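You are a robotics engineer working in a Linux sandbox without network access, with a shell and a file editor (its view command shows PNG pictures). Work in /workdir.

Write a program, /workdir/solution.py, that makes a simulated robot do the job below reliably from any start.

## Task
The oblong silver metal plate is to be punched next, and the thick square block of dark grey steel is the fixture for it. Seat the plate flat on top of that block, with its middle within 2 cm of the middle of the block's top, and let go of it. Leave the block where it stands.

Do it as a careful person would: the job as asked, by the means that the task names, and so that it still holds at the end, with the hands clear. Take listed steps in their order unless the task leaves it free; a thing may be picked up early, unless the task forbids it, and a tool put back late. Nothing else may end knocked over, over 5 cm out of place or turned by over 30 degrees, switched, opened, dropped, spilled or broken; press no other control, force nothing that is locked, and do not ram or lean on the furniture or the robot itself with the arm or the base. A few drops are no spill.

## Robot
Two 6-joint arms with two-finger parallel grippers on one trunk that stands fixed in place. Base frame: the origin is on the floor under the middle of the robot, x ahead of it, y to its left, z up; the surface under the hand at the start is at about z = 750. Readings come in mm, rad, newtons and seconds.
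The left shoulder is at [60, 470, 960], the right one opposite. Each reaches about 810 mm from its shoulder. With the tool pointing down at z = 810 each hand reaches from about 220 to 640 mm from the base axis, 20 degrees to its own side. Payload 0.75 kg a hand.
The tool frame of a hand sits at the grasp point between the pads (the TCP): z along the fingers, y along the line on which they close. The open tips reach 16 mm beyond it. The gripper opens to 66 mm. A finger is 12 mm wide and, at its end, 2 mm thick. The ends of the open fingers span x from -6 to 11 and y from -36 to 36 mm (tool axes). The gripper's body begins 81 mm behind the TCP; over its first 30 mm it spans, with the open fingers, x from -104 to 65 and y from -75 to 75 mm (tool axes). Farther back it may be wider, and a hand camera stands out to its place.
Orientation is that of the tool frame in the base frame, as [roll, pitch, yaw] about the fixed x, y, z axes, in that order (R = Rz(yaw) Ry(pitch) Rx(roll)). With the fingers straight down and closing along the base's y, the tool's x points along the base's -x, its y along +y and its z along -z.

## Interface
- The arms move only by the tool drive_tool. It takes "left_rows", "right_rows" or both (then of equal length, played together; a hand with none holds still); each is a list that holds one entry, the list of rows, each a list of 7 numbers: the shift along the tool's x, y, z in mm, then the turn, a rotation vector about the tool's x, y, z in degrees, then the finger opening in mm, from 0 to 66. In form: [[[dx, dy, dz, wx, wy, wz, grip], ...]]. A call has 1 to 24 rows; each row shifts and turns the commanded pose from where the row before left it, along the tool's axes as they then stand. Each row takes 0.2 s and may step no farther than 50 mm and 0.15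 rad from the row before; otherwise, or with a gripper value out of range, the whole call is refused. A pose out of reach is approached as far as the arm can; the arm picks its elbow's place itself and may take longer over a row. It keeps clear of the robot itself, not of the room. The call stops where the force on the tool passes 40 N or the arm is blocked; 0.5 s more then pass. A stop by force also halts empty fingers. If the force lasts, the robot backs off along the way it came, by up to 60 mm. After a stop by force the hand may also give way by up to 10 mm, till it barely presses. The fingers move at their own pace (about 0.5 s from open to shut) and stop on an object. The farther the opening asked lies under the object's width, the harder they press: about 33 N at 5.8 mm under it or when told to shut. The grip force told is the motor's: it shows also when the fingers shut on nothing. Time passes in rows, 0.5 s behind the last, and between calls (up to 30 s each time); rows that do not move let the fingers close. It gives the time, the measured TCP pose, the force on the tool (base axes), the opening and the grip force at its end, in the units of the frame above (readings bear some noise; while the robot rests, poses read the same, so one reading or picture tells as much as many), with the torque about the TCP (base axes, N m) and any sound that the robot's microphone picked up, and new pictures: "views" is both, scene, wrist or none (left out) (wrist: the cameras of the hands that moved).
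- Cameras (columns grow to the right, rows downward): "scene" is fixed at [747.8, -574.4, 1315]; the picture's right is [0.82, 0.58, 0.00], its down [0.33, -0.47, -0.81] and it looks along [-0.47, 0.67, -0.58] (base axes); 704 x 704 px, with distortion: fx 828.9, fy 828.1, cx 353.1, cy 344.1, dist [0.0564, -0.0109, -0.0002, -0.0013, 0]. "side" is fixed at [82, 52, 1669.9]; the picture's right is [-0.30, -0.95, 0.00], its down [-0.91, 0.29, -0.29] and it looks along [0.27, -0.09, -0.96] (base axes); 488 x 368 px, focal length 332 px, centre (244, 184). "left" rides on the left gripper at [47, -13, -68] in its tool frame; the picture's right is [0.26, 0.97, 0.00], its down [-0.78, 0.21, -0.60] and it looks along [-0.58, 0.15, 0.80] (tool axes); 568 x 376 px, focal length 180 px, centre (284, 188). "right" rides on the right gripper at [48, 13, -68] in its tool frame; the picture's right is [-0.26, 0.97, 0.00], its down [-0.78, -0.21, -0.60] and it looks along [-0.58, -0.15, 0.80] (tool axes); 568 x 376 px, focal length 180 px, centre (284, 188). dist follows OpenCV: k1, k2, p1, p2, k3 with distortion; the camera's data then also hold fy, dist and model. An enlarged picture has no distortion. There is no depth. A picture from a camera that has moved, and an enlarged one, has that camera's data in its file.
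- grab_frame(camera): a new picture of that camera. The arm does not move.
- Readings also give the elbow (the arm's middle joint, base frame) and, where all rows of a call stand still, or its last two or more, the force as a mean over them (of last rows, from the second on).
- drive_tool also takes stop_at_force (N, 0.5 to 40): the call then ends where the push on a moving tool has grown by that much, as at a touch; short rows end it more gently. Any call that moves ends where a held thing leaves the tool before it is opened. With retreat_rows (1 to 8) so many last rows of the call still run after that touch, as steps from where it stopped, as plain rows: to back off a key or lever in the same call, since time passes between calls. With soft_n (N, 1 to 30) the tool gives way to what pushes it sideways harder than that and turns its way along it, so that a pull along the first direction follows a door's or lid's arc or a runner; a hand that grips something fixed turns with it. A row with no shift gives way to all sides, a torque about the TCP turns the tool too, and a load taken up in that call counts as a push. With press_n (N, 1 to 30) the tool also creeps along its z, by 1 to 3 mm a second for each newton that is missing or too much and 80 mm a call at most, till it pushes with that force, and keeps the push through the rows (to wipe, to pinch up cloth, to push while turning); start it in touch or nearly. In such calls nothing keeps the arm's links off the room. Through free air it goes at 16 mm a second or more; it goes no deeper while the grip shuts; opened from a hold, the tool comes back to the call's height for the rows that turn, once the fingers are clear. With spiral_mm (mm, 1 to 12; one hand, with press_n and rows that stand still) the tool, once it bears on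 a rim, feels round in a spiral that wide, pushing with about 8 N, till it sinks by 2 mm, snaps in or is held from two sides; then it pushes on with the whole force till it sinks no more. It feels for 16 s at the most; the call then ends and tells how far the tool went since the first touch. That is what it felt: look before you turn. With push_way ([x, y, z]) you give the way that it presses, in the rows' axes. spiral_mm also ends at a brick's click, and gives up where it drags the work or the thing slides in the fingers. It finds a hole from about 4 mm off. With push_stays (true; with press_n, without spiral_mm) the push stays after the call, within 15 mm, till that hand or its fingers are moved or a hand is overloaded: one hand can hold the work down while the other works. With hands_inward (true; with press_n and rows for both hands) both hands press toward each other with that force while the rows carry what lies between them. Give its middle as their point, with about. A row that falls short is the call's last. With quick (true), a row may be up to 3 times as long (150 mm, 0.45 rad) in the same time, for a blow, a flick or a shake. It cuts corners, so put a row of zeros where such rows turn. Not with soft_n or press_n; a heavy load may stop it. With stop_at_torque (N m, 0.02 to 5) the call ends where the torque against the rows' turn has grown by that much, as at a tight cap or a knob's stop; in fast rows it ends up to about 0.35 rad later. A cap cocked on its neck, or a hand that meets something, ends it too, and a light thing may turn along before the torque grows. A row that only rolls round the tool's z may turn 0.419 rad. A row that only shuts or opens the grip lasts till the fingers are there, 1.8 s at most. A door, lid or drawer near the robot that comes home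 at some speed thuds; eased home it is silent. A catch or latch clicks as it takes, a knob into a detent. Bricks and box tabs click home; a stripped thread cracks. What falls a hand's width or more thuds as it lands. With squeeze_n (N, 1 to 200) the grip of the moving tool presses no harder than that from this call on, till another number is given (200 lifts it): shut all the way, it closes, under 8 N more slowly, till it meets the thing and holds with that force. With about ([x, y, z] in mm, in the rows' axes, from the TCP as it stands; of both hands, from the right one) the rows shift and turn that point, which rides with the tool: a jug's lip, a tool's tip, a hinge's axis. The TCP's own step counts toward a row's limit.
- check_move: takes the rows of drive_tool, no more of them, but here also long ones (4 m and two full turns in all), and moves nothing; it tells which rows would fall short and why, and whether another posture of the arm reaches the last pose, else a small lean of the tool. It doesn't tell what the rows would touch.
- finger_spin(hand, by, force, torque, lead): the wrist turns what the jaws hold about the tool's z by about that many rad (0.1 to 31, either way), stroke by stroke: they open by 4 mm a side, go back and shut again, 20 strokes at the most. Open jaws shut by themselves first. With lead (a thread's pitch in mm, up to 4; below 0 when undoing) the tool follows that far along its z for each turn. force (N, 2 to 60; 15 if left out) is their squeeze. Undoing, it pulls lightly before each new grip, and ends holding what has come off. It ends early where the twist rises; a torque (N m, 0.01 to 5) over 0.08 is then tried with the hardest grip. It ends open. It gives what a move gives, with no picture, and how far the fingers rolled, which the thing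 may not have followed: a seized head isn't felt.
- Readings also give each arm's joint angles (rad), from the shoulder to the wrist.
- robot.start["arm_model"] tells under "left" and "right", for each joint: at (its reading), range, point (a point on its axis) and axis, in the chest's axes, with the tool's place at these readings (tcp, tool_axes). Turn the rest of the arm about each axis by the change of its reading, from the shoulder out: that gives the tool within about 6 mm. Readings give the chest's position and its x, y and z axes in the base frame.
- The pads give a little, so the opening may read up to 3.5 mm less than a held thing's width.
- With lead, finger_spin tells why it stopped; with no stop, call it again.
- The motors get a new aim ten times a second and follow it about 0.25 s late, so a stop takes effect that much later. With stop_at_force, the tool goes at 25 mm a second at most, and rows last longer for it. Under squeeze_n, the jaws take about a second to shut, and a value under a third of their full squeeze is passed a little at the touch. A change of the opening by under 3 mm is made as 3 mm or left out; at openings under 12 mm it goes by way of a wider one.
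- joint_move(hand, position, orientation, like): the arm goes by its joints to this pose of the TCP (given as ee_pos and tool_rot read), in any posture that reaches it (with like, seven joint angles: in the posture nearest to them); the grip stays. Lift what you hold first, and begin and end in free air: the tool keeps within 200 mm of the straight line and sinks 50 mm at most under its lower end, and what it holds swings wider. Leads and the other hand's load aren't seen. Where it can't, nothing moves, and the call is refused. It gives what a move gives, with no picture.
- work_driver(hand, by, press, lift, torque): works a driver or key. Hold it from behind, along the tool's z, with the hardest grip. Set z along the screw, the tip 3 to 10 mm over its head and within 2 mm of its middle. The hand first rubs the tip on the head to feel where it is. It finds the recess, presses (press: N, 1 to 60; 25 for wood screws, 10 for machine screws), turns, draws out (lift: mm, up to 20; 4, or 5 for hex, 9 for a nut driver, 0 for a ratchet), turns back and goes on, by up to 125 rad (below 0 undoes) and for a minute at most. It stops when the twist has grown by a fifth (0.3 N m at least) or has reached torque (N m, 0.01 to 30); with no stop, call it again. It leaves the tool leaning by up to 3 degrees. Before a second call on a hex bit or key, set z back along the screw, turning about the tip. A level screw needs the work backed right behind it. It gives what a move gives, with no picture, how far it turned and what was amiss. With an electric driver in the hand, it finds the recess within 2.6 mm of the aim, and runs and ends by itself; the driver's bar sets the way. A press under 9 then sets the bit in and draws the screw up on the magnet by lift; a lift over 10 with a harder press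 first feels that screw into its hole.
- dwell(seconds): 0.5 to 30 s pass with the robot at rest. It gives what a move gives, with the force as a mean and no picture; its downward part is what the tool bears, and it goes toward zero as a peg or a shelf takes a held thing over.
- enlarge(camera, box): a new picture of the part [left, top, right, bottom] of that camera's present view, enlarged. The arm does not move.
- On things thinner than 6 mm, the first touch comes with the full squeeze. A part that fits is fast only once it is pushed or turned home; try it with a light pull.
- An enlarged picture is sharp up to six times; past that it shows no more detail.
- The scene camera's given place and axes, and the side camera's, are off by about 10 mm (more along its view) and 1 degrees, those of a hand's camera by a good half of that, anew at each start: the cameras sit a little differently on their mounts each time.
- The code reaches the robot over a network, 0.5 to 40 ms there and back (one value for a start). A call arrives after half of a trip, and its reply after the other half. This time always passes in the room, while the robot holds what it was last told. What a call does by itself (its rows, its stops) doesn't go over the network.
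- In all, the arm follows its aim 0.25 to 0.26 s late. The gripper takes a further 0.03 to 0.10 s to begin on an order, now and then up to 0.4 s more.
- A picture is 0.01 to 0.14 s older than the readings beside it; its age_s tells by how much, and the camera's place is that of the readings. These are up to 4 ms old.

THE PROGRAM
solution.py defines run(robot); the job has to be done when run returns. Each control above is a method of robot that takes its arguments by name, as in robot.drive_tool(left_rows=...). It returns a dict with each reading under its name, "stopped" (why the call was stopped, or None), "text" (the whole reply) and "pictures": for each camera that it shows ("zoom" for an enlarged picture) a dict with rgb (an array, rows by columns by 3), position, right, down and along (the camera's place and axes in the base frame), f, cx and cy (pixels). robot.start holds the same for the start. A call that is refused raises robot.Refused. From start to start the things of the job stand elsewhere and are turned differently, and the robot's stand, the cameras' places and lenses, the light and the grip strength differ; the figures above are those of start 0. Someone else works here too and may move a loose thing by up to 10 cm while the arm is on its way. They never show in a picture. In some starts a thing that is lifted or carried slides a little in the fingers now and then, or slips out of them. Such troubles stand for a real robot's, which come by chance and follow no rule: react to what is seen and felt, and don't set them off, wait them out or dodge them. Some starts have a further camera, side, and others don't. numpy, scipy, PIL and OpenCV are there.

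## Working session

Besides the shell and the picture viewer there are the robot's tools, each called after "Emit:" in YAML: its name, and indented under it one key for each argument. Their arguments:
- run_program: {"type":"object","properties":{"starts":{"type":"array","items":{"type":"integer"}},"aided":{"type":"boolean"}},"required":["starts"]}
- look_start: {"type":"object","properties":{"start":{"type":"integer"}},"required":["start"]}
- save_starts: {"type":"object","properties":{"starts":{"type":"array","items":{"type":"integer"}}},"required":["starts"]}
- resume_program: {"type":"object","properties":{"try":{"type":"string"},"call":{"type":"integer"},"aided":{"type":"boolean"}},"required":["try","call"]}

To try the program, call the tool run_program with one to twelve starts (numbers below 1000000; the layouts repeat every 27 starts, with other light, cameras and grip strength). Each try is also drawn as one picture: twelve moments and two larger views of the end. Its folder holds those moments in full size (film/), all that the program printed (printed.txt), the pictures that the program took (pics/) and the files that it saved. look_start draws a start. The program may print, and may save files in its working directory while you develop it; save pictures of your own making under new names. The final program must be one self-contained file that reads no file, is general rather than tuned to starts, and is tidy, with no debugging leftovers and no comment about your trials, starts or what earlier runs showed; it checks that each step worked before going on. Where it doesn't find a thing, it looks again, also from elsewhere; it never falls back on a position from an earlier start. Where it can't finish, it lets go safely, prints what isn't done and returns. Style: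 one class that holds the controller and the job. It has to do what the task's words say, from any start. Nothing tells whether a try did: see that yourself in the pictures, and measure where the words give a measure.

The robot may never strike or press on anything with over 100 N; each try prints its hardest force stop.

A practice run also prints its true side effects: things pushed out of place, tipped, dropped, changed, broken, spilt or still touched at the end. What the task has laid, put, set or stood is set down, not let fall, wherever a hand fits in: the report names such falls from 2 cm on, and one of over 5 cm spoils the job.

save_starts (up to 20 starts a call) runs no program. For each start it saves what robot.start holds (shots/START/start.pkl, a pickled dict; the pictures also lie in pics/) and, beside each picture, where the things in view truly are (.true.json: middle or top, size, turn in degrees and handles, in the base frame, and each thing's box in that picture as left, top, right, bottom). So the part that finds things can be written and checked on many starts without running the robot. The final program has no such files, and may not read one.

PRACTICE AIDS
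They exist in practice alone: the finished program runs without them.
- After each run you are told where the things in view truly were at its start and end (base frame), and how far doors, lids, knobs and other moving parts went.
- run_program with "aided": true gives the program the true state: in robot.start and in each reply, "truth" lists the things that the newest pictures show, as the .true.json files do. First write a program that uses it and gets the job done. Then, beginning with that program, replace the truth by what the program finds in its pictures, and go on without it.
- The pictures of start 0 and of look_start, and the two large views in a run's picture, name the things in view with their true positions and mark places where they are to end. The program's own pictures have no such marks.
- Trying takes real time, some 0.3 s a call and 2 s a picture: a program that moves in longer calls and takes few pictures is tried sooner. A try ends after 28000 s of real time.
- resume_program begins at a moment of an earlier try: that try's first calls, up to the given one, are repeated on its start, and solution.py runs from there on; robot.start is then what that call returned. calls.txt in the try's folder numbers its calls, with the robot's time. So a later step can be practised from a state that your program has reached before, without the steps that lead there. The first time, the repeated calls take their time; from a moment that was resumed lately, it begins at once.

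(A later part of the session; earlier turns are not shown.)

Emit:
resume_program:
  try: "016_start25"
  call: 123

```text
start 25: the program ran to its end; ended at 140 s after 30 calls; force stops 0; side effects: none; picture: runs/027_start25/film.png
truly, at the start (base frame, mm): oblong blank backup plate middle [583.0, -148.0, 753.0], turned 143.0 degrees; punching block seat top [399.0, 68.0, 767.0], turned -93.0 degrees; steel punching block middle [399.0, 68.0, 760.0], turned 177.0 degrees; laminated guide board middle [507.0, 230.0, 752.0], turned 180.0 degrees; red display wedge middle [444.0, -85.0, 759.0], turned 180.0 degrees; grey node computer middle [637.0, 242.0, 772.0], turned 178.0 degrees; touchscreen wallet side button middle [481.0, -207.0, 757.0], slid to -0.0 (shut 0.0, open 0.0); cased miner middle [640.0, -12.0, 772.0], turned -165.0 degrees; cased miner fan middle [661.0, -6.0, 784.0], turned to 0.0 degrees (shut 0.0, open 360.0); black touchscreen wallet middle [516.0, -237.0, 756.0], turned -169.0 degrees; orange opening pick middle [527.0, -204.0, 751.0], turned 176.0 degrees; black computer lid middle [718.0, 130.0, 774.0], turned -180.0 degrees; black mini computer middle [718.0, 130.0, 762.0], turned -180.0 degrees; clear usb dongle middle [558.0, -177.0, 755.0], turned 68.0 degrees; round power plug middle [509.0, -335.0, 755.0], turned 90.0 degrees; bare miner board middle [736.0, 37.0, 769.0], turned -167.0 degrees
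truly, at the end (base frame, mm): oblong blank backup plate middle [399.0, 70.0, 770.0], turned 178.0 degrees; punching block seat top [399.0, 70.0, 767.0], turned -92.0 degrees; steel punching block middle [399.0, 70.0, 760.0], turned 178.0 degrees; red display wedge middle [444.0, -85.0, 759.0], turned 180.0 degrees; laminated guide board middle [507.0, 230.0, 752.0], turned 180.0 degrees; cased miner middle [640.0, -12.0, 772.0], turned -165.0 degrees; centre punch tip middle [473.0, 495.0, 758.0], slid to -0.0 (shut 0.0, open 12.0); cased miner fan middle [661.0, -6.0, 784.0], turned to 0.0 degrees (shut 0.0, open 360.0); touchscreen wallet side button middle [481.0, -207.0, 757.0], slid to -0.0 (shut 0.0, open 0.0); automatic centre punch middle [533.0, 495.0, 758.0], turned 180.0 degrees; clear usb dongle middle [558.0, -177.0, 755.0], turned 68.0 degrees; orange opening pick middle [527.0, -204.0, 751.0], turned 176.0 degrees; grey node computer middle [637.0, 242.0, 772.0], turned 178.0 degrees; black touchscreen wallet middle [516.0, -237.0, 756.0], turned -169.0 degrees; microfibre cloth middle [316.0, 669.0, 753.0], its own corners [[145.0, 833.0, 753.0], [154.0, 509.0, 754.0], [477.0, 512.0, 754.0], [468.0, 835.0, 755.0]], 100% lying open; black computer lid middle [718.0, 130.0, 774.0], turned -180.0 degrees
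truly, parts that move: touchscreen wallet side button slides from 0 (shut) to 0 (open) mm: -0 at the start, -0 to -0 on the way, -0 at the end; cased miner fan turns from 0 (shut) to 360 (open) degrees: 0 at the start, 0 to 0 on the way, 0 at the end; centre punch tip slides from 0 (shut) to 12 (open) mm: -0 at the start, -0 to -0 on the way, -0 at the end; wallet on key slides from 0 (shut) to 1 (open) mm: -0 at the start, -0 to -0 on the way, -0 at the end; wallet ok key slides from 0 (shut) to 1 (open) mm: -0 at the start, -0 to -0 on the way, -0 at the end; wallet f key slides from 0 (shut) to 1 (open) mm: -0 at the start, -0 to -0 on the way, -0 at the end
 B [398.9  77.  763.6]  rel [ 0.2 -0.1  2.9] [ 0.3  3.1 -0.2]
  creep 17 True left [  0.3   0.2 -10.6] [
  creep 5 True left [-0.7  0.2 -3.9] [-0.4
 B [399.3  78.6 764.1]  rel [ 0.2 -0.3  1.7] [-0.  -0.3 -0.1]
```

Emit:
resume_program:
  try: "015_start19"
  call: 66

```text
start 19: the program ran to its end; ended at 90 s after 24 calls; force stops 0; side effects: none; picture: runs/028_start19/film.png
truly, at the start (base frame, mm): oblong blank backup plate middle [583.0, -98.0, 753.0], turned 143.0 degrees; punching block seat top [305.0, 111.0, 767.0], turned -28.0 degrees; spray bottle middle [210.0, -825.0, 885.0], turned -90.0 degrees; sponge middle [340.0, -825.0, 766.0]; rubber stamp middle [460.0, -680.0, 790.0], turned -90.0 degrees; ink pad middle [463.0, -815.0, 759.0], turned -90.0 degrees; chip card reader middle [500.0, -566.0, 771.0], turned -180.0 degrees; steel punching block middle [305.0, 111.0, 760.0], turned -118.0 degrees; ink pad lid middle [537.0, -815.0, 753.0], turned to 180.0 degrees (shut 0.0, open 180.0); voucher card middle [615.0, -710.0, 751.0], turned -180.0 degrees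; white charging plug middle [511.0, -485.0, 754.0], turned 90.0 degrees; red display wedge middle [444.0, -35.0, 759.0], turned -180.0 degrees; teal chip card middle [620.0, -580.0, 753.0], turned 180.0 degrees; blue card tray middle [620.0, -580.0, 756.0], turned -180.0 degrees; laminated guide board middle [507.0, 280.0, 752.0], turned 180.0 degrees; cased miner middle [640.0, 38.0, 772.0], turned -165.0 degrees
truly, at the end (base frame, mm): oblong blank backup plate middle [305.0, 112.0, 770.0], turned 152.0 degrees; punching block seat top [305.0, 112.0, 767.0], turned -28.0 degrees; steel punching block middle [305.0, 112.0, 760.0], turned -118.0 degrees; red display wedge middle [444.0, -35.0, 759.0], turned -180.0 degrees; automatic centre punch middle [533.0, 545.0, 758.0], turned 180.0 degrees; laminated guide board middle [507.0, 280.0, 752.0], turned 180.0 degrees; spare washer middle [609.0, 584.0, 754.0], turned -95.0 degrees; grey plate tray middle [640.0, 485.0, 757.0], turned 180.0 degrees; orange opening pick middle [527.0, -154.0, 751.0], turned 176.0 degrees; clear usb dongle middle [558.0, -127.0, 755.0], turned 69.0 degrees; spare washer middle [609.0, 616.0, 754.0], turned -146.0 degrees; microfibre cloth middle [316.0, 719.0, 753.0], its own corners [[145.0, 883.0, 753.0], [154.0, 559.0, 754.0], [477.0, 562.0, 754.0], [468.0, 885.0, 755.0]], 100% lying open; cased miner middle [640.0, 38.0, 772.0], turned -165.0 degrees; spare washer middle [640.0, 584.0, 754.0], turned -112.0 degrees; black touchscreen wallet middle [516.0, -187.0, 756.0], turned -169.0 degrees; yellow washer tray middle [640.0, 600.0, 757.0], turned -180.0 degrees
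truly, parts that move: ink pad lid turns from 0 (shut) to 180 (open) degrees: 180 at the start, 180 to 180 on the way, 180 at the end; wallet on key slides from 0 (shut) to 1 (open) mm: -0 at the start, -0 to -0 on the way, -0 at the end; wallet ok key slides from 0 (shut) to 1 (open) mm: -0 at the start, -0 to -0 on the way, -0 at the end; wallet f key slides from 0 (shut) to 1 (open) mm: -0 at the start, -0 to -0 on the way, -0 at the end; wallet down key slides from 0 (shut) to 1 (open) mm: -0 at the start, -0 to -0 on the way, -0 at the end; wallet delete key slides from 0 (shut) to 1 (open) mm: -0 at the start, -0 to -0 on the way, -0 at the end; wallet e key slides from 0 (shut) to 1 (open) mm: -0 at the start, -0 to -0 on the way, -0 at the end; wallet up key slides from 0 (shut) to 1 (open) mm: -0 at the start, -0 to -0 on the way, -0 at the end
 B [309.2 102.4 765.7]  rel [0.3 0.4 3.1] [-0.   3.7  0.2]
  creep 12 True left [-0.2  0.  -7.2] [-0.
  creep 4 True left [ 0.  -0.3 -5. ] [-0.7
 B [309.5 103.1 765.7]  rel [0.4 0.5 1.9] [-0.2  0.3 -0. ]
```

```bash
cd /workdir && cat dev/sol.py dev/cls.py dev/dbg.py > solution.py && cp dev/sol.py dev/sol_v029.py && cp dev/cls.py dev/cls_v029.py
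```

```text
(no output)
```

Emit:
run_program:
  starts: [33,27,38,43,45,47,50,51,53]
  aided: true

```text
start 33: the program ran to its end; ended at 97 s after 96 calls; force stops 0; side effects: none; picture: runs/029_start33/film.png
truly, at the start (base frame, mm): oblong blank backup plate middle [583.0, -98.0, 753.0], turned 143.0 degrees; punching block seat top [290.0, 101.0, 767.0], turned 174.0 degrees; spray bottle middle [210.0, -825.0, 885.0], turned -90.0 degrees; sponge middle [340.0, -825.0, 766.0]; rubber stamp middle [460.0, -680.0, 790.0], turned -90.0 degrees; steel punching block middle [290.0, 101.0, 760.0], turned 84.0 degrees; laminated guide board middle [507.0, 280.0, 752.0], turned 180.0 degrees; ink pad middle [463.0, -815.0, 759.0], turned -90.0 degrees; chip card reader middle [500.0, -566.0, 771.0], turned -180.0 degrees; red display wedge middle [444.0, -35.0, 759.0], turned -180.0 degrees; ink pad lid middle [537.0, -815.0, 753.0], turned to 180.0 degrees (shut 0.0, open 180.0); grey node computer middle [637.0, 293.0, 772.0], turned 178.0 degrees; voucher card middle [615.0, -710.0, 751.0], turned -180.0 degrees; cased miner middle [640.0, 38.0, 772.0], turned -165.0 degrees; cased miner fan middle [661.0, 45.0, 784.0], turned to 0.0 degrees (shut 0.0, open 360.0); white charging plug middle [511.0, -485.0, 754.0], turned 90.0 degrees
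truly, at the end (base frame, mm): oblong blank backup plate middle [290.0, 101.0, 770.0], turned 174.0 degrees; punching block seat top [290.0, 101.0, 767.0], turned 174.0 degrees; white charging plug middle [511.0, -485.0, 754.0], turned 90.0 degrees; chip card reader middle [500.0, -566.0, 771.0], turned -180.0 degrees; automatic centre punch middle [533.0, 545.0, 758.0], turned 180.0 degrees; rubber stamp middle [460.0, -680.0, 790.0], turned -90.0 degrees; round power plug middle [510.0, -285.0, 755.0], turned 90.0 degrees; white charging lead middle [622.0, -439.0, 753.0]; laminated guide board middle [507.0, 280.0, 752.0], turned 180.0 degrees; teal chip card middle [620.0, -580.0, 753.0], turned 180.0 degrees; blue card tray middle [620.0, -580.0, 756.0], turned -180.0 degrees; spare washer middle [609.0, 584.0, 754.0], turned -95.0 degrees; grey plate tray middle [640.0, 485.0, 757.0], turned 180.0 degrees; round power lead middle [622.0, -331.0, 753.0]; spare washer middle [609.0, 616.0, 754.0], turned -146.0 degrees; microfibre cloth middle [316.0, 719.0, 753.0], its own corners [[145.0, 883.0, 753.0], [154.0, 559.0, 754.0], [477.0, 562.0, 754.0], [468.0, 885.0, 755.0]], 100% lying open
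truly, parts that move: ink pad lid turns from 0 (shut) to 180 (open) degrees: 180 at the start, 180 to 180 on the way, 180 at the end; cased miner fan turns from 0 (shut) to 360 (open) degrees: 0 at the start, 0 to 0 on the way, 0 at the end; cased miner reset button slides from 0 (shut) to 1 (open) mm: -0 at the start, -0 to -0 on the way, -0 at the end; cased miner page button slides from 0 (shut) to 1 (open) mm: -0 at the start, -0 to -0 on the way, -0 at the end; wallet on key slides from 0 (shut) to 1 (open) mm: -0 at the start, -0 to -0 on the way, -0 at the end; wallet ok key slides from 0 (shut) to 1 (open) mm: -0 at the start, -0 to -0 on the way, -0 at the end; wallet f key slides from 0 (shut) to 1 (open) mm: -0 at the start, -0 to -0 on the way, -0 at the end; wallet down key slides from 0 (shut) to 1 (open) mm: -0 at the start, -0 to -0 on the way, -0 at the end
The plate is seated in the block.
calls 96 time 96.9

start 27: the program ran to its end; ended at 111 s after 118 calls; force stops 0; side effects: none; picture: runs/029_start27/film.png
truly, at the start (base frame, mm): oblong blank backup plate middle [583.0, -148.0, 753.0], turned 143.0 degrees; punching block seat top [259.0, 98.0, 767.0], turned -58.0 degrees; steel punching block middle [259.0, 98.0, 760.0], turned -148.0 degrees; laminated guide board middle [507.0, 230.0, 752.0], turned 180.0 degrees; black touchscreen wallet middle [516.0, -237.0, 756.0], turned -169.0 degrees; red display wedge middle [444.0, -85.0, 759.0], turned -180.0 degrees; orange opening pick middle [527.0, -204.0, 751.0], turned 176.0 degrees; round power plug middle [510.0, -335.0, 755.0], turned 90.0 degrees; clear usb dongle middle [558.0, -177.0, 755.0], turned 69.0 degrees; handwritten note card middle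 [595.0, -229.0, 751.0], turned -176.0 degrees; grey node computer middle [637.0, 243.0, 772.0], turned 178.0 degrees; signer select button middle [659.0, -138.0, 769.0], slid to -0.0 (shut 0.0, open 0.0); wallet on key middle [669.0, -228.0, 766.0], slid to -0.0 (shut 0.0, open 1.0); wallet ok key middle [670.0, -239.0, 766.0], slid to -0.0 (shut 0.0, open 1.0); wallet down key middle [670.0, -249.0, 766.0], slid to -0.0 (shut 0.0, open 1.0); round power lead middle [622.0, -381.0, 753.0]
truly, at the end (base frame, mm): oblong blank backup plate middle [259.0, 100.0, 770.0], turned -147.0 degrees; punching block seat top [259.0, 100.0, 767.0], turned -57.0 degrees; centre punch tip middle [473.0, 495.0, 758.0], slid to -0.0 (shut 0.0, open 12.0); white charging plug middle [511.0, -535.0, 754.0], turned 90.0 degrees; automatic centre punch middle [533.0, 495.0, 758.0], turned 180.0 degrees; chip card reader middle [500.0, -616.0, 771.0], turned -180.0 degrees; round power plug middle [510.0, -335.0, 755.0], turned 90.0 degrees; microfibre cloth middle [316.0, 669.0, 753.0], its own corners [[145.0, 833.0, 753.0], [154.0, 509.0, 754.0], [477.0, 512.0, 754.0], [468.0, 835.0, 755.0]], 100% lying open; white charging lead middle [622.0, -489.0, 753.0]; round power lead middle [622.0, -381.0, 753.0]; grey plate tray middle [640.0, 435.0, 757.0], turned 180.0 degrees; rubber stamp middle [460.0, -730.0, 790.0], turned -90.0 degrees; black touchscreen wallet middle [516.0, -237.0, 756.0], turned -169.0 degrees; yellow washer tray middle [640.0, 550.0, 757.0], turned -180.0 degrees; laminated guide board middle [507.0, 230.0, 752.0], turned 180.0 degrees; teal chip card middle [620.0, -630.0, 753.0], turned 180.0 degrees
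truly, parts that move: signer select button slides from 0 (shut) to 0 (open) mm: -0 at the start, -0 to -0 on the way, -0 at the end; wallet on key slides from 0 (shut) to 1 (open) mm: -0 at the start, -0 to -0 on the way, -0 at the end; wallet ok key slides from 0 (shut) to 1 (open) mm: -0 at the start, -0 to -0 on the way, -0 at the end; wallet down key slides from 0 (shut) to 1 (open) mm: -0 at the start, -0 to -0 on the way, -0 at the end; centre punch tip slides from 0 (shut) to 12 (open) mm: -0 at the start, -0 to -0 on the way, -0 at the end; wallet f key slides from 0 (shut) to 1 (open) mm: -0 at the start, -0 to -0 on the way, -0 at the end; wallet delete key slides from 0 (shut) to 1 (open) mm: -0 at the start, -0 to -0 on the way, -0 at the end; wallet up key slides from 0 (shut) to 1 (open) mm: -0 at the start, -0 to -0 on the way, -0 at the end
The plate is seated in the block.
calls 118 time 110.8

start 38: the program ran to its end; ended at 123 s after 129 calls; force stops 0; side effects: none; picture: runs/029_start38/film.png
truly, at the start (base frame, mm): oblong blank backup plate middle [583.0, -148.0, 753.0], turned 143.0 degrees; punching block seat top [267.0, 12.0, 767.0], turned -56.0 degrees; touchscreen wallet side button middle [481.0, -207.0, 757.0], slid to -0.0 (shut 0.0, open 0.0); black touchscreen wallet middle [516.0, -237.0, 756.0], turned -169.0 degrees; round power plug middle [510.0, -335.0, 755.0], turned 90.0 degrees; orange opening pick middle [527.0, -204.0, 751.0], turned 176.0 degrees; steel punching block middle [267.0, 12.0, 760.0], turned -146.0 degrees; laminated guide board middle [507.0, 230.0, 752.0], turned 180.0 degrees; clear usb dongle middle [558.0, -177.0, 755.0], turned 69.0 degrees; handwritten note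 card middle [595.0, -229.0, 751.0], turned -176.0 degrees; red display wedge middle [444.0, -85.0, 759.0], turned -180.0 degrees; round power lead middle [622.0, -381.0, 753.0]; cased miner middle [640.0, -12.0, 772.0], turned -165.0 degrees; cased miner fan middle [661.0, -5.0, 784.0], turned to 0.0 degrees (shut 0.0, open 360.0); grey node computer middle [637.0, 243.0, 772.0], turned 178.0 degrees; clear keypad wallet middle [684.0, -258.0, 759.0], turned -178.0 degrees
truly, at the end (base frame, mm): oblong blank backup plate middle [266.0, 14.0, 770.0], turned -146.0 degrees; punching block seat top [266.0, 14.0, 767.0], turned -56.0 degrees; centre punch tip middle [473.0, 495.0, 758.0], slid to -0.0 (shut 0.0, open 12.0); white charging plug middle [511.0, -535.0, 754.0], turned 90.0 degrees; automatic centre punch middle [533.0, 495.0, 758.0], turned 180.0 degrees; chip card reader middle [500.0, -616.0, 771.0], turned -180.0 degrees; round power plug middle [510.0, -335.0, 755.0], turned 90.0 degrees; white charging lead middle [622.0, -489.0, 753.0]; microfibre cloth middle [316.0, 669.0, 753.0], its own corners [[145.0, 833.0, 753.0], [154.0, 509.0, 754.0], [477.0, 512.0, 754.0], [468.0, 835.0, 755.0]], 100% lying open; spare washer middle [609.0, 534.0, 754.0], turned -95.0 degrees; round power lead middle [622.0, -381.0, 753.0]; spare washer middle [609.0, 566.0, 754.0], turned -146.0 degrees; rubber stamp middle [460.0, -730.0, 790.0], turned -90.0 degrees; black touchscreen wallet middle [516.0, -237.0, 756.0], turned -169.0 degrees; grey plate tray middle [640.0, 435.0, 757.0], turned 180.0 degrees; spare washer middle [640.0, 534.0, 754.0], turned -112.0 degrees
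truly, parts that move: touchscreen wallet side button slides from 0 (shut) to 0 (open) mm: -0 at the start, -0 to -0 on the way, -0 at the end; cased miner fan turns from 0 (shut) to 360 (open) degrees: 0 at the start, 0 to 0 on the way, 0 at the end; centre punch tip slides from 0 (shut) to 12 (open) mm: -0 at the start, -0 to -0 on the way, -0 at the end; wallet on key slides from 0 (shut) to 1 (open) mm: -0 at the start, -0 to -0 on the way, -0 at the end; wallet ok key slides from 0 (shut) to 1 (open) mm: -0 at the start, -0 to -0 on the way, -0 at the end; wallet f key slides from 0 (shut) to 1 (open) mm: -0 at the start, -0 to -0 on the way, -0 at the end; wallet down key slides from 0 (shut) to 1 (open) mm: -0 at the start, -0 to -0 on the way, -0 at the end; wallet delete key slides from 0 (shut) to 1 (open) mm: -0 at the start, -0 to -0 on the way, -0 at the end
The plate is seated in the block.
calls 129 time 123.3

start 43: the program ran to its end; ended at 124 s after 195 calls; force stops 0; side effects: none; picture: runs/029_start43/film.png
truly, at the start (base frame, mm): oblong blank backup plate middle [583.0, -148.0, 753.0], turned 143.0 degrees; punching block seat top [312.0, 35.0, 767.0], turned -179.0 degrees; steel punching block middle [312.0, 35.0, 760.0], turned 91.0 degrees; touchscreen wallet side button middle [481.0, -207.0, 757.0], slid to -0.0 (shut 0.0, open 0.0); black touchscreen wallet middle [516.0, -237.0, 756.0], turned -169.0 degrees; round power plug middle [509.0, -335.0, 755.0], turned 90.0 degrees; laminated guide board middle [507.0, 230.0, 752.0], turned 180.0 degrees; orange opening pick middle [527.0, -204.0, 751.0], turned 176.0 degrees; clear usb dongle middle [558.0, -177.0, 755.0], turned 68.0 degrees; red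 display wedge middle [444.0, -85.0, 759.0], turned 180.0 degrees; handwritten note card middle [595.0, -229.0, 751.0], turned -176.0 degrees; grey node computer middle [637.0, 242.0, 772.0], turned 178.0 degrees; round power lead middle [622.0, -381.0, 753.0]; cased miner middle [640.0, -12.0, 772.0], turned -165.0 degrees; cased miner fan middle [661.0, -6.0, 784.0], turned to 0.0 degrees (shut 0.0, open 360.0); wallet down key middle [670.0, -250.0, 766.0], slid to -0.0 (shut 0.0, open 1.0)
truly, at the end (base frame, mm): oblong blank backup plate middle [309.0, 34.0, 772.0], turned -179.0 degrees; punching block seat top [311.0, 35.0, 767.0], turned -179.0 degrees; white charging plug middle [511.0, -535.0, 754.0], turned 90.0 degrees; automatic centre punch middle [533.0, 495.0, 758.0], turned 180.0 degrees; chip card reader middle [500.0, -616.0, 771.0], turned 180.0 degrees; round power plug middle [509.0, -335.0, 755.0], turned 90.0 degrees; microfibre cloth middle [316.0, 669.0, 753.0], its own corners [[145.0, 833.0, 753.0], [154.0, 509.0, 754.0], [477.0, 512.0, 754.0], [468.0, 835.0, 755.0]], 100% lying open; white charging lead middle [622.0, -490.0, 753.0]; rubber stamp middle [460.0, -730.0, 790.0], turned -90.0 degrees; grey plate tray middle [640.0, 435.0, 757.0], turned 180.0 degrees; round power lead middle [622.0, -381.0, 753.0]; spare washer middle [640.0, 534.0, 754.0], turned -112.0 degrees; yellow washer tray middle [640.0, 550.0, 757.0], turned 180.0 degrees; spare washer middle [640.0, 566.0, 754.0], turned -163.0 degrees; black touchscreen wallet middle [516.0, -237.0, 756.0], turned -169.0 degrees; laminated guide board middle [507.0, 230.0, 752.0], turned 180.0 degrees
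truly, parts that move: touchscreen wallet side button slides from 0 (shut) to 0 (open) mm: -0 at the start, -0 to -0 on the way, -0 at the end; cased miner fan turns from 0 (shut) to 360 (open) degrees: 0 at the start, 0 to 0 on the way, 0 at the end; wallet down key slides from 0 (shut) to 1 (open) mm: -0 at the start, -0 to -0 on the way, -0 at the end; wallet on key slides from 0 (shut) to 1 (open) mm: -0 at the start, -0 to -0 on the way, -0 at the end; wallet ok key slides from 0 (shut) to 1 (open) mm: -0 at the start, -0 to -0 on the way, -0 at the end; wallet f key slides from 0 (shut) to 1 (open) mm: -0 at the start, -0 to -0 on the way, -0 at the end; wallet delete key slides from 0 (shut) to 1 (open) mm: -0 at the start, -0 to -0 on the way, -0 at the end; wallet up key slides from 0 (shut) to 1 (open) mm: -0 at the start, -0 to -0 on the way, -0 at the end
Setback: the plate is not seen where it was.
Setback: the plate is not seen where it was.
Setback: the plate is not seen where it was.
Setback: the plate is not seen where it was.
Setback: the plate is not seen where it was.
Setback: the plate is not seen where it was.
Setback: the plate is not seen where it was.
Setback: the plate is not seen where it was.
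Setback: the plate is not seen where it was.
Setback: the plate is not seen where it was.
Setback: the plate is not seen where it was.
Setback: the plate is not seen where it was.
Not done: the plate is not seated flat in the block.
calls 195 time 124.3

start 45: the program ran to its end; ended at 103 s after 100 calls; force stops 0; side effects: none; picture: runs/029_start45/film.png
truly, at the start (base frame, mm): oblong blank backup plate middle [583.0, -98.0, 753.0], turned 143.0 degrees; punching block seat top [351.0, 120.0, 767.0], turned -97.0 degrees; spray bottle middle [210.0, -825.0, 885.0], turned -90.0 degrees; rubber stamp middle [460.0, -680.0, 790.0], turned -90.0 degrees; sponge middle [340.0, -825.0, 766.0]; steel punching block middle [351.0, 120.0, 760.0], turned 173.0 degrees; ink pad middle [463.0, -815.0, 759.0], turned -90.0 degrees; chip card reader middle [500.0, -566.0, 771.0], turned 180.0 degrees; ink pad lid middle [537.0, -815.0, 753.0], turned to 180.0 degrees (shut 0.0, open 180.0); red display wedge middle [444.0, -35.0, 759.0], turned 180.0 degrees; laminated guide board middle [507.0, 280.0, 752.0], turned 180.0 degrees; voucher card middle [615.0, -710.0, 751.0], turned 180.0 degrees; white charging plug middle [511.0, -485.0, 754.0], turned 90.0 degrees; teal chip card middle [620.0, -580.0, 753.0], turned 180.0 degrees; blue card tray middle [620.0, -580.0, 756.0], turned 180.0 degrees; cased miner middle [640.0, 38.0, 772.0], turned -165.0 degrees
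truly, at the end (base frame, mm): oblong blank backup plate middle [352.0, 120.0, 770.0], turned 173.0 degrees; punching block seat top [351.0, 120.0, 767.0], turned -97.0 degrees; white charging plug middle [511.0, -485.0, 754.0], turned 90.0 degrees; chip card reader middle [500.0, -566.0, 771.0], turned 180.0 degrees; automatic centre punch middle [533.0, 545.0, 758.0], turned 180.0 degrees; rubber stamp middle [460.0, -680.0, 790.0], turned -90.0 degrees; round power plug middle [509.0, -285.0, 755.0], turned 90.0 degrees; white charging lead middle [622.0, -440.0, 753.0]; laminated guide board middle [507.0, 280.0, 752.0], turned 180.0 degrees; teal chip card middle [620.0, -580.0, 753.0], turned 180.0 degrees; blue card tray middle [620.0, -580.0, 756.0], turned 180.0 degrees; spare washer middle [609.0, 584.0, 754.0], turned -95.0 degrees; grey plate tray middle [640.0, 485.0, 757.0], turned 180.0 degrees; round power lead middle [622.0, -331.0, 753.0]; spare washer middle [609.0, 616.0, 754.0], turned -146.0 degrees; microfibre cloth middle [316.0, 719.0, 753.0], its own corners [[145.0, 883.0, 753.0], [154.0, 559.0, 754.0], [477.0, 562.0, 754.0], [468.0, 885.0, 755.0]], 100% lying open
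truly, parts that move: ink pad lid turns from 0 (shut) to 180 (open) degrees: 180 at the start, 180 to 180 on the way, 180 at the end; cased miner fan turns from 0 (shut) to 360 (open) degrees: 0 at the start, 0 to 0 on the way, 0 at the end; wallet on key slides from 0 (shut) to 1 (open) mm: -0 at the start, -0 to -0 on the way, -0 at the end; wallet ok key slides from 0 (shut) to 1 (open) mm: -0 at the start, -0 to -0 on the way, -0 at the end; wallet down key slides from 0 (shut) to 1 (open) mm: -0 at the start, -0 to -0 on the way, -0 at the end; wallet f key slides from 0 (shut) to 1 (open) mm: -0 at the start, -0 to -0 on the way, -0 at the end; wallet delete key slides from 0 (shut) to 1 (open) mm: -0 at the start, -0 to -0 on the way, -0 at the end; wallet up key slides from 0 (shut) to 1 (open) mm: -0 at the start, -0 to -0 on the way, -0 at the end
The plate is seated in the block.
calls 100 time 103.5

start 47: the program ran to its end; ended at 110 s after 115 calls; force stops 0; side effects: none; picture: runs/029_start47/film.png
truly, at the start (base frame, mm): oblong blank backup plate middle [583.0, -98.0, 753.0], turned 143.0 degrees; punching block seat top [367.0, 87.0, 767.0], turned 127.0 degrees; steel punching block middle [367.0, 87.0, 760.0], turned 37.0 degrees; red display wedge middle [444.0, -35.0, 759.0], turned -180.0 degrees; black touchscreen wallet middle [516.0, -187.0, 756.0], turned -169.0 degrees; orange opening pick middle [527.0, -154.0, 751.0], turned 176.0 degrees; laminated guide board middle [507.0, 280.0, 752.0], turned 180.0 degrees; round power plug middle [510.0, -285.0, 755.0], turned 90.0 degrees; clear usb dongle middle [558.0, -127.0, 755.0], turned 69.0 degrees; cased miner page button middle [623.0, 5.0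, 778.0], slid to -0.0 (shut 0.0, open 1.0); cased miner middle [640.0, 38.0, 772.0], turned -165.0 degrees; cased miner fan middle [661.0, 45.0, 784.0], turned to 0.0 degrees (shut 0.0, open 360.0); handwritten note card middle [595.0, -179.0, 751.0], turned -176.0 degrees; grey node computer middle [637.0, 293.0, 772.0], turned 178.0 degrees; signer select button middle [659.0, -88.0, 769.0], slid to -0.0 (shut 0.0, open 0.0); wallet on key middle [669.0, -178.0, 766.0], slid to -0.0 (shut 0.0, open 1.0)
truly, at the end (base frame, mm): oblong blank backup plate middle [368.0, 90.0, 770.0], turned 127.0 degrees; punching block seat top [369.0, 89.0, 767.0], turned 127.0 degrees; white charging plug middle [511.0, -485.0, 754.0], turned 90.0 degrees; chip card reader middle [500.0, -566.0, 771.0], turned -180.0 degrees; automatic centre punch middle [533.0, 545.0, 758.0], turned 180.0 degrees; rubber stamp middle [460.0, -680.0, 790.0], turned -90.0 degrees; round power plug middle [510.0, -285.0, 755.0], turned 90.0 degrees; white charging lead middle [622.0, -439.0, 753.0]; laminated guide board middle [507.0, 280.0, 752.0], turned 180.0 degrees; teal chip card middle [620.0, -580.0, 753.0], turned 180.0 degrees; blue card tray middle [620.0, -580.0, 756.0], turned -180.0 degrees; grey plate tray middle [640.0, 485.0, 757.0], turned 180.0 degrees; microfibre cloth middle [316.0, 719.0, 753.0], its own corners [[145.0, 883.0, 753.0], [154.0, 559.0, 754.0], [477.0, 562.0, 754.0], [468.0, 885.0, 755.0]], 100% lying open; round power lead middle [622.0, -331.0, 753.0]; grey node computer middle [637.0, 293.0, 772.0], turned 178.0 degrees; black touchscreen wallet middle [516.0, -187.0, 756.0], turned -169.0 degrees
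truly, parts that move: cased miner page button slides from 0 (shut) to 1 (open) mm: -0 at the start, -0 to -0 on the way, -0 at the end; cased miner fan turns from 0 (shut) to 360 (open) degrees: 0 at the start, 0 to 0 on the way, 0 at the end; signer select button slides from 0 (shut) to 0 (open) mm: -0 at the start, -0 to -0 on the way, -0 at the end; wallet on key slides from 0 (shut) to 1 (open) mm: -0 at the start, -0 to -0 on the way, -0 at the end; touchscreen wallet side button slides from 0 (shut) to 0 (open) mm: -0 at the start, -0 to -0 on the way, -0 at the end; signer a key slides from 0 (shut) to 0 (open) mm: -0 at the start, -0 to -0 on the way, -0 at the end; wallet ok key slides from 0 (shut) to 1 (open) mm: -0 at the start, -0 to -0 on the way, -0 at the end; wallet down key slides from 0 (shut) to 1 (open) mm: -0 at the start, -0 to -0 on the way, -0 at the end
The plate is seated in the block.
calls 115 time 110.1

start 50: the program ran to its end; ended at 767 s after 894 calls; force stops 0; side effects: none; picture: runs/029_start50/film.png
truly, at the start (base frame, mm): oblong blank backup plate middle [633.0, -148.0, 753.0], turned 143.0 degrees; punching block seat top [316.0, -6.0, 767.0], turned 84.0 degrees; steel punching block middle [316.0, -6.0, 760.0], turned -6.0 degrees; round power plug middle [559.0, -335.0, 755.0], turned 90.0 degrees; black touchscreen wallet middle [566.0, -237.0, 756.0], turned -169.0 degrees; orange opening pick middle [577.0, -204.0, 751.0], turned 176.0 degrees; red display wedge middle [494.0, -85.0, 759.0], turned 180.0 degrees; clear usb dongle middle [608.0, -177.0, 755.0], turned 68.0 degrees; handwritten note card middle [645.0, -229.0, 751.0], turned -176.0 degrees; laminated guide board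 middle [557.0, 230.0, 752.0], turned 180.0 degrees; white charging plug middle [561.0, -535.0, 754.0], turned 90.0 degrees; round power lead middle [672.0, -381.0, 753.0]; wallet down key middle [720.0, -250.0, 766.0], slid to -0.0 (shut 0.0, open 1.0); wallet ok key middle [720.0, -239.0, 766.0], slid to -0.0 (shut 0.0, open 1.0); wallet on key middle [719.0, -229.0, 766.0], slid to -0.0 (shut 0.0, open 1.0); wallet up key middle [731.0, -249.0, 766.0], slid to -0.0 (shut 0.0, open 1.0)
truly, at the end (base frame, mm): oblong blank backup plate middle [318.0, -5.0, 770.0], turned 83.0 degrees; punching block seat top [318.0, -5.0, 767.0], turned 83.0 degrees; white charging plug middle [561.0, -535.0, 754.0], turned 90.0 degrees; chip card reader middle [550.0, -616.0, 771.0], turned 180.0 degrees; automatic centre punch middle [583.0, 495.0, 758.0], turned 180.0 degrees; microfibre cloth middle [366.0, 669.0, 753.0], its own corners [[195.0, 833.0, 753.0], [204.0, 509.0, 754.0], [527.0, 512.0, 754.0], [518.0, 835.0, 755.0]], 100% lying open; round power plug middle [559.0, -335.0, 755.0], turned 90.0 degrees; rubber stamp middle [510.0, -730.0, 790.0], turned -90.0 degrees; white charging lead middle [672.0, -490.0, 753.0]; spare washer middle [659.0, 534.0, 754.0], turned -95.0 degrees; round power lead middle [672.0, -381.0, 753.0]; spare washer middle [659.0, 566.0, 754.0], turned -146.0 degrees; black touchscreen wallet middle [566.0, -237.0, 756.0], turned -169.0 degrees; laminated guide board middle [557.0, 230.0, 752.0], turned 180.0 degrees; grey plate tray middle [690.0, 435.0, 757.0], turned 180.0 degrees; spare washer middle [690.0, 534.0, 754.0], turned -112.0 degrees
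truly, parts that move: wallet down key slides from 0 (shut) to 1 (open) mm: -0 at the start, -0 to -0 on the way, -0 at the end; wallet ok key slides from 0 (shut) to 1 (open) mm: -0 at the start, -0 to -0 on the way, -0 at the end; wallet on key slides from 0 (shut) to 1 (open) mm: -0 at the start, -0 to -0 on the way, -0 at the end; wallet up key slides from 0 (shut) to 1 (open) mm: -0 at the start, -0 to -0 on the way, -0 at the end; wallet f key slides from 0 (shut) to 1 (open) mm: -0 at the start, -0 to -0 on the way, -0 at the end; wallet delete key slides from 0 (shut) to 1 (open) mm: -0 at the start, -0 to -0 on the way, -0 at the end; wallet e key slides from 0 (shut) to 1 (open) mm: -0 at the start, -0 to -0 on the way, -0 at the end; wallet zero key slides from 0 (shut) to 1 (open) mm: -0 at the start, -0 to -0 on the way, -0 at the end
Setback: the plate does not lie flat in the pocket.
Setback: the plate does not lie flat in the pocket.
Setback: the plate does not lie flat in the pocket.
Setback: the plate does not lie flat in the pocket.
The plate is seated in the block.
calls 894 time 767.3

start 51: the program ran to its end; ended at 115 s after 126 calls; force stops 0; side effects: none; picture: runs/029_start51/film.png
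truly, at the start (base frame, mm): oblong blank backup plate middle [583.0, -148.0, 753.0], turned 143.0 degrees; punching block seat top [356.0, -33.0, 767.0], turned 41.0 degrees; steel punching block middle [356.0, -33.0, 760.0], turned -49.0 degrees; touchscreen wallet side button middle [481.0, -207.0, 757.0], slid to -0.0 (shut 0.0, open 0.0); red display wedge middle [444.0, -85.0, 759.0], turned -180.0 degrees; black touchscreen wallet middle [516.0, -237.0, 756.0], turned -169.0 degrees; orange opening pick middle [527.0, -204.0, 751.0], turned 176.0 degrees; round power plug middle [510.0, -335.0, 755.0], turned 90.0 degrees; clear usb dongle middle [558.0, -177.0, 755.0], turned 69.0 degrees; laminated guide board middle [507.0, 230.0, 752.0], turned 180.0 degrees; handwritten note card middle [595.0, -229.0, 751.0], turned -176.0 degrees; cased miner reset button middle [606.0, -50.0, 778.0], slid to -0.0 (shut 0.0, open 1.0); cased miner page button middle [623.0, -45.0, 778.0], slid to -0.0 (shut 0.0, open 1.0); cased miner middle [640.0, -12.0, 772.0], turned -165.0 degrees; cased miner fan middle [661.0, -5.0, 784.0], turned to 0.0 degrees (shut 0.0, open 360.0); signer select button middle [659.0, -138.0, 769.0], slid to -0.0 (shut 0.0, open 0.0)
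truly, at the end (base frame, mm): oblong blank backup plate middle [357.0, -32.0, 770.0], turned 131.0 degrees; punching block seat top [357.0, -31.0, 767.0], turned 41.0 degrees; white charging plug middle [511.0, -535.0, 754.0], turned 90.0 degrees; automatic centre punch middle [533.0, 495.0, 758.0], turned 180.0 degrees; chip card reader middle [500.0, -616.0, 771.0], turned -180.0 degrees; round power plug middle [510.0, -335.0, 755.0], turned 90.0 degrees; microfibre cloth middle [316.0, 669.0, 753.0], its own corners [[145.0, 833.0, 753.0], [154.0, 509.0, 754.0], [477.0, 512.0, 754.0], [468.0, 835.0, 755.0]], 100% lying open; white charging lead middle [622.0, -489.0, 753.0]; spare washer middle [609.0, 566.0, 754.0], turned -146.0 degrees; round power lead middle [622.0, -381.0, 753.0]; rubber stamp middle [460.0, -730.0, 790.0], turned -90.0 degrees; grey plate tray middle [640.0, 435.0, 757.0], turned 180.0 degrees; yellow washer tray middle [640.0, 550.0, 757.0], turned -180.0 degrees; black touchscreen wallet middle [516.0, -237.0, 756.0], turned -169.0 degrees; laminated guide board middle [507.0, 230.0, 752.0], turned 180.0 degrees; touchscreen wallet side button middle [481.0, -207.0, 757.0], slid to -0.0 (shut 0.0, open 0.0)
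truly, parts that move: touchscreen wallet side button slides from 0 (shut) to 0 (open) mm: -0 at the start, -0 to -0 on the way, -0 at the end; cased miner reset button slides from 0 (shut) to 1 (open) mm: -0 at the start, -0 to -0 on the way, -0 at the end; cased miner page button slides from 0 (shut) to 1 (open) mm: -0 at the start, -0 to -0 on the way, -0 at the end; cased miner fan turns from 0 (shut) to 360 (open) degrees: 0 at the start, 0 to 0 on the way, 0 at the end; signer select button slides from 0 (shut) to 0 (open) mm: -0 at the start, -0 to -0 on the way, -0 at the end; wallet on key slides from 0 (shut) to 1 (open) mm: -0 at the start, -0 to -0 on the way, -0 at the end; wallet ok key slides from 0 (shut) to 1 (open) mm: -0 at the start, -0 to -0 on the way, -0 at the end; wallet f key slides from 0 (shut) to 1 (open) mm: -0 at the start, -0 to -0 on the way, -0 at the end
The plate is seated in the block.
calls 126 time 114.5

start 53: the program ran to its end; ended at 102 s after 100 calls; force stops 0; side effects: none; picture: runs/029_start53/film.png
truly, at the start (base frame, mm): oblong blank backup plate middle [633.0, -148.0, 753.0], turned 143.0 degrees; punching block seat top [309.0, 119.0, 767.0], turned 70.0 degrees; spray bottle trigger middle [260.0, -838.0, 975.0], turned to -0.0 degrees (shut 0.0, open 20.0); steel punching block middle [309.0, 119.0, 760.0], turned -20.0 degrees; spray bottle middle [260.0, -875.0, 885.0], turned -90.0 degrees; laminated guide board middle [557.0, 230.0, 752.0], turned 180.0 degrees; sponge middle [390.0, -875.0, 766.0]; rubber stamp middle [510.0, -730.0, 790.0], turned -90.0 degrees; red display wedge middle [494.0, -85.0, 759.0], turned 180.0 degrees; grey node computer middle [687.0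, 242.0, 772.0], turned 178.0 degrees; chip card reader middle [550.0, -616.0, 771.0], turned 180.0 degrees; ink pad middle [513.0, -865.0, 759.0], turned -90.0 degrees; cased miner middle [690.0, -12.0, 772.0], turned -165.0 degrees; cased miner fan middle [711.0, -6.0, 784.0], turned to 0.0 degrees (shut 0.0, open 360.0); white charging plug middle [561.0, -535.0, 754.0], turned 90.0 degrees; ink pad lid middle [587.0, -865.0, 753.0], turned to 180.0 degrees (shut 0.0, open 180.0)
truly, at the end (base frame, mm): oblong blank backup plate middle [311.0, 123.0, 770.0], turned 161.0 degrees; punching block seat top [311.0, 123.0, 767.0], turned 71.0 degrees; white charging plug middle [561.0, -535.0, 754.0], turned 90.0 degrees; automatic centre punch middle [583.0, 495.0, 758.0], turned 180.0 degrees; microfibre cloth middle [366.0, 669.0, 753.0], its own corners [[195.0, 833.0, 753.0], [204.0, 509.0, 754.0], [527.0, 512.0, 754.0], [518.0, 835.0, 755.0]], 100% lying open; chip card reader middle [550.0, -616.0, 771.0], turned 180.0 degrees; round power plug middle [559.0, -335.0, 755.0], turned 90.0 degrees; rubber stamp middle [510.0, -730.0, 790.0], turned -90.0 degrees; white charging lead middle [672.0, -490.0, 753.0]; black touchscreen wallet middle [566.0, -237.0, 756.0], turned -169.0 degrees; round power lead middle [672.0, -381.0, 753.0]; laminated guide board middle [557.0, 230.0, 752.0], turned 180.0 degrees; grey plate tray middle [690.0, 435.0, 757.0], turned 180.0 degrees; yellow washer tray middle [690.0, 550.0, 757.0], turned 180.0 degrees; spray bottle trigger middle [260.0, -838.0, 975.0], turned to -0.0 degrees (shut 0.0, open 20.0); teal chip card middle [670.0, -630.0, 753.0], turned 180.0 degrees
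truly, parts that move: spray bottle trigger turns from 0 (shut) to 20 (open) degrees: -0 at the start, -0 to -0 on the way, -0 at the end; cased miner fan turns from 0 (shut) to 360 (open) degrees: 0 at the start, 0 to 0 on the way, 0 at the end; ink pad lid turns from 0 (shut) to 180 (open) degrees: 180 at the start, 180 to 180 on the way, 180 at the end; wallet on key slides from 0 (shut) to 1 (open) mm: -0 at the start, -0 to -0 on the way, -0 at the end; wallet ok key slides from 0 (shut) to 1 (open) mm: -0 at the start, -0 to -0 on the way, -0 at the end; wallet f key slides from 0 (shut) to 1 (open) mm: -0 at the start, -0 to -0 on the way, -0 at the end; wallet down key slides from 0 (shut) to 1 (open) mm: -0 at the start, -0 to -0 on the way, -0 at the end; wallet delete key slides from 0 (shut) to 1 (open) mm: -0 at the start, -0 to -0 on the way, -0 at the end
The plate is seated in the block.
calls 100 time 102.4
```

```bash
cd /workdir; ls; ls dev runs | head -150; wc -l dev/sol.py dev/cls.py dev/dbg.py
```

```text
dev
pics
runs
shots
solution.py
start0
dev:
base.py
cls.py
cls_v011.py
cls_v029.py
ctl.py
dbg.py
e1.py
e2.py
e3.py
e4.py
e5.py
e6.py
head.py
kin.py
list.py
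m1.png
m2.png
meas.py
meas2.py
mkresume.py
mm.py
mont.py
platecases.pkl
showlog.py
sol.py
sol_half.py
sol_v011.py
sol_v029.py
solution_016.py
t1.py
t10.py
t11.py
t12.py
t13.py
t14.py
t15.py
t2.py
t20.py
t21.py
t22.py
t23.py
t24.py
t25.py
t26.py
t27.py
t28.py
t3.py
t4.py
t5.py
t6.py
t7.py
t8.py
t9.py
vis.py

runs:
003_start0
004_start0
005_start0
006_start7
007_start7
008_start7
009_start7
010_start0
011_start1
011_start13
011_start17
011_start22
011_start26
011_start8
012_start1
012_start17
012_start8
013_start17
013_start8
014_start13
014_start7
014_start8
015_start19
015_start3
015_start7
016_start1
016_start12
016_start15
016_start21
016_start22
016_start25
017_start15
018_start15
019_start29
019_start31
019_start32
019_start33
019_start36
019_start37
019_start41
019_start42
020_start33
021_start32
022_start32
023_start32
024_start33
025_start15
026_start32
027_start25
028_start19
029_start27
029_start33
029_start38
029_start43
029_start45
029_start47
029_start50
029_start51
029_start53
  369 dev/sol.py
  456 dev/cls.py
   78 dev/dbg.py
  903 total
```

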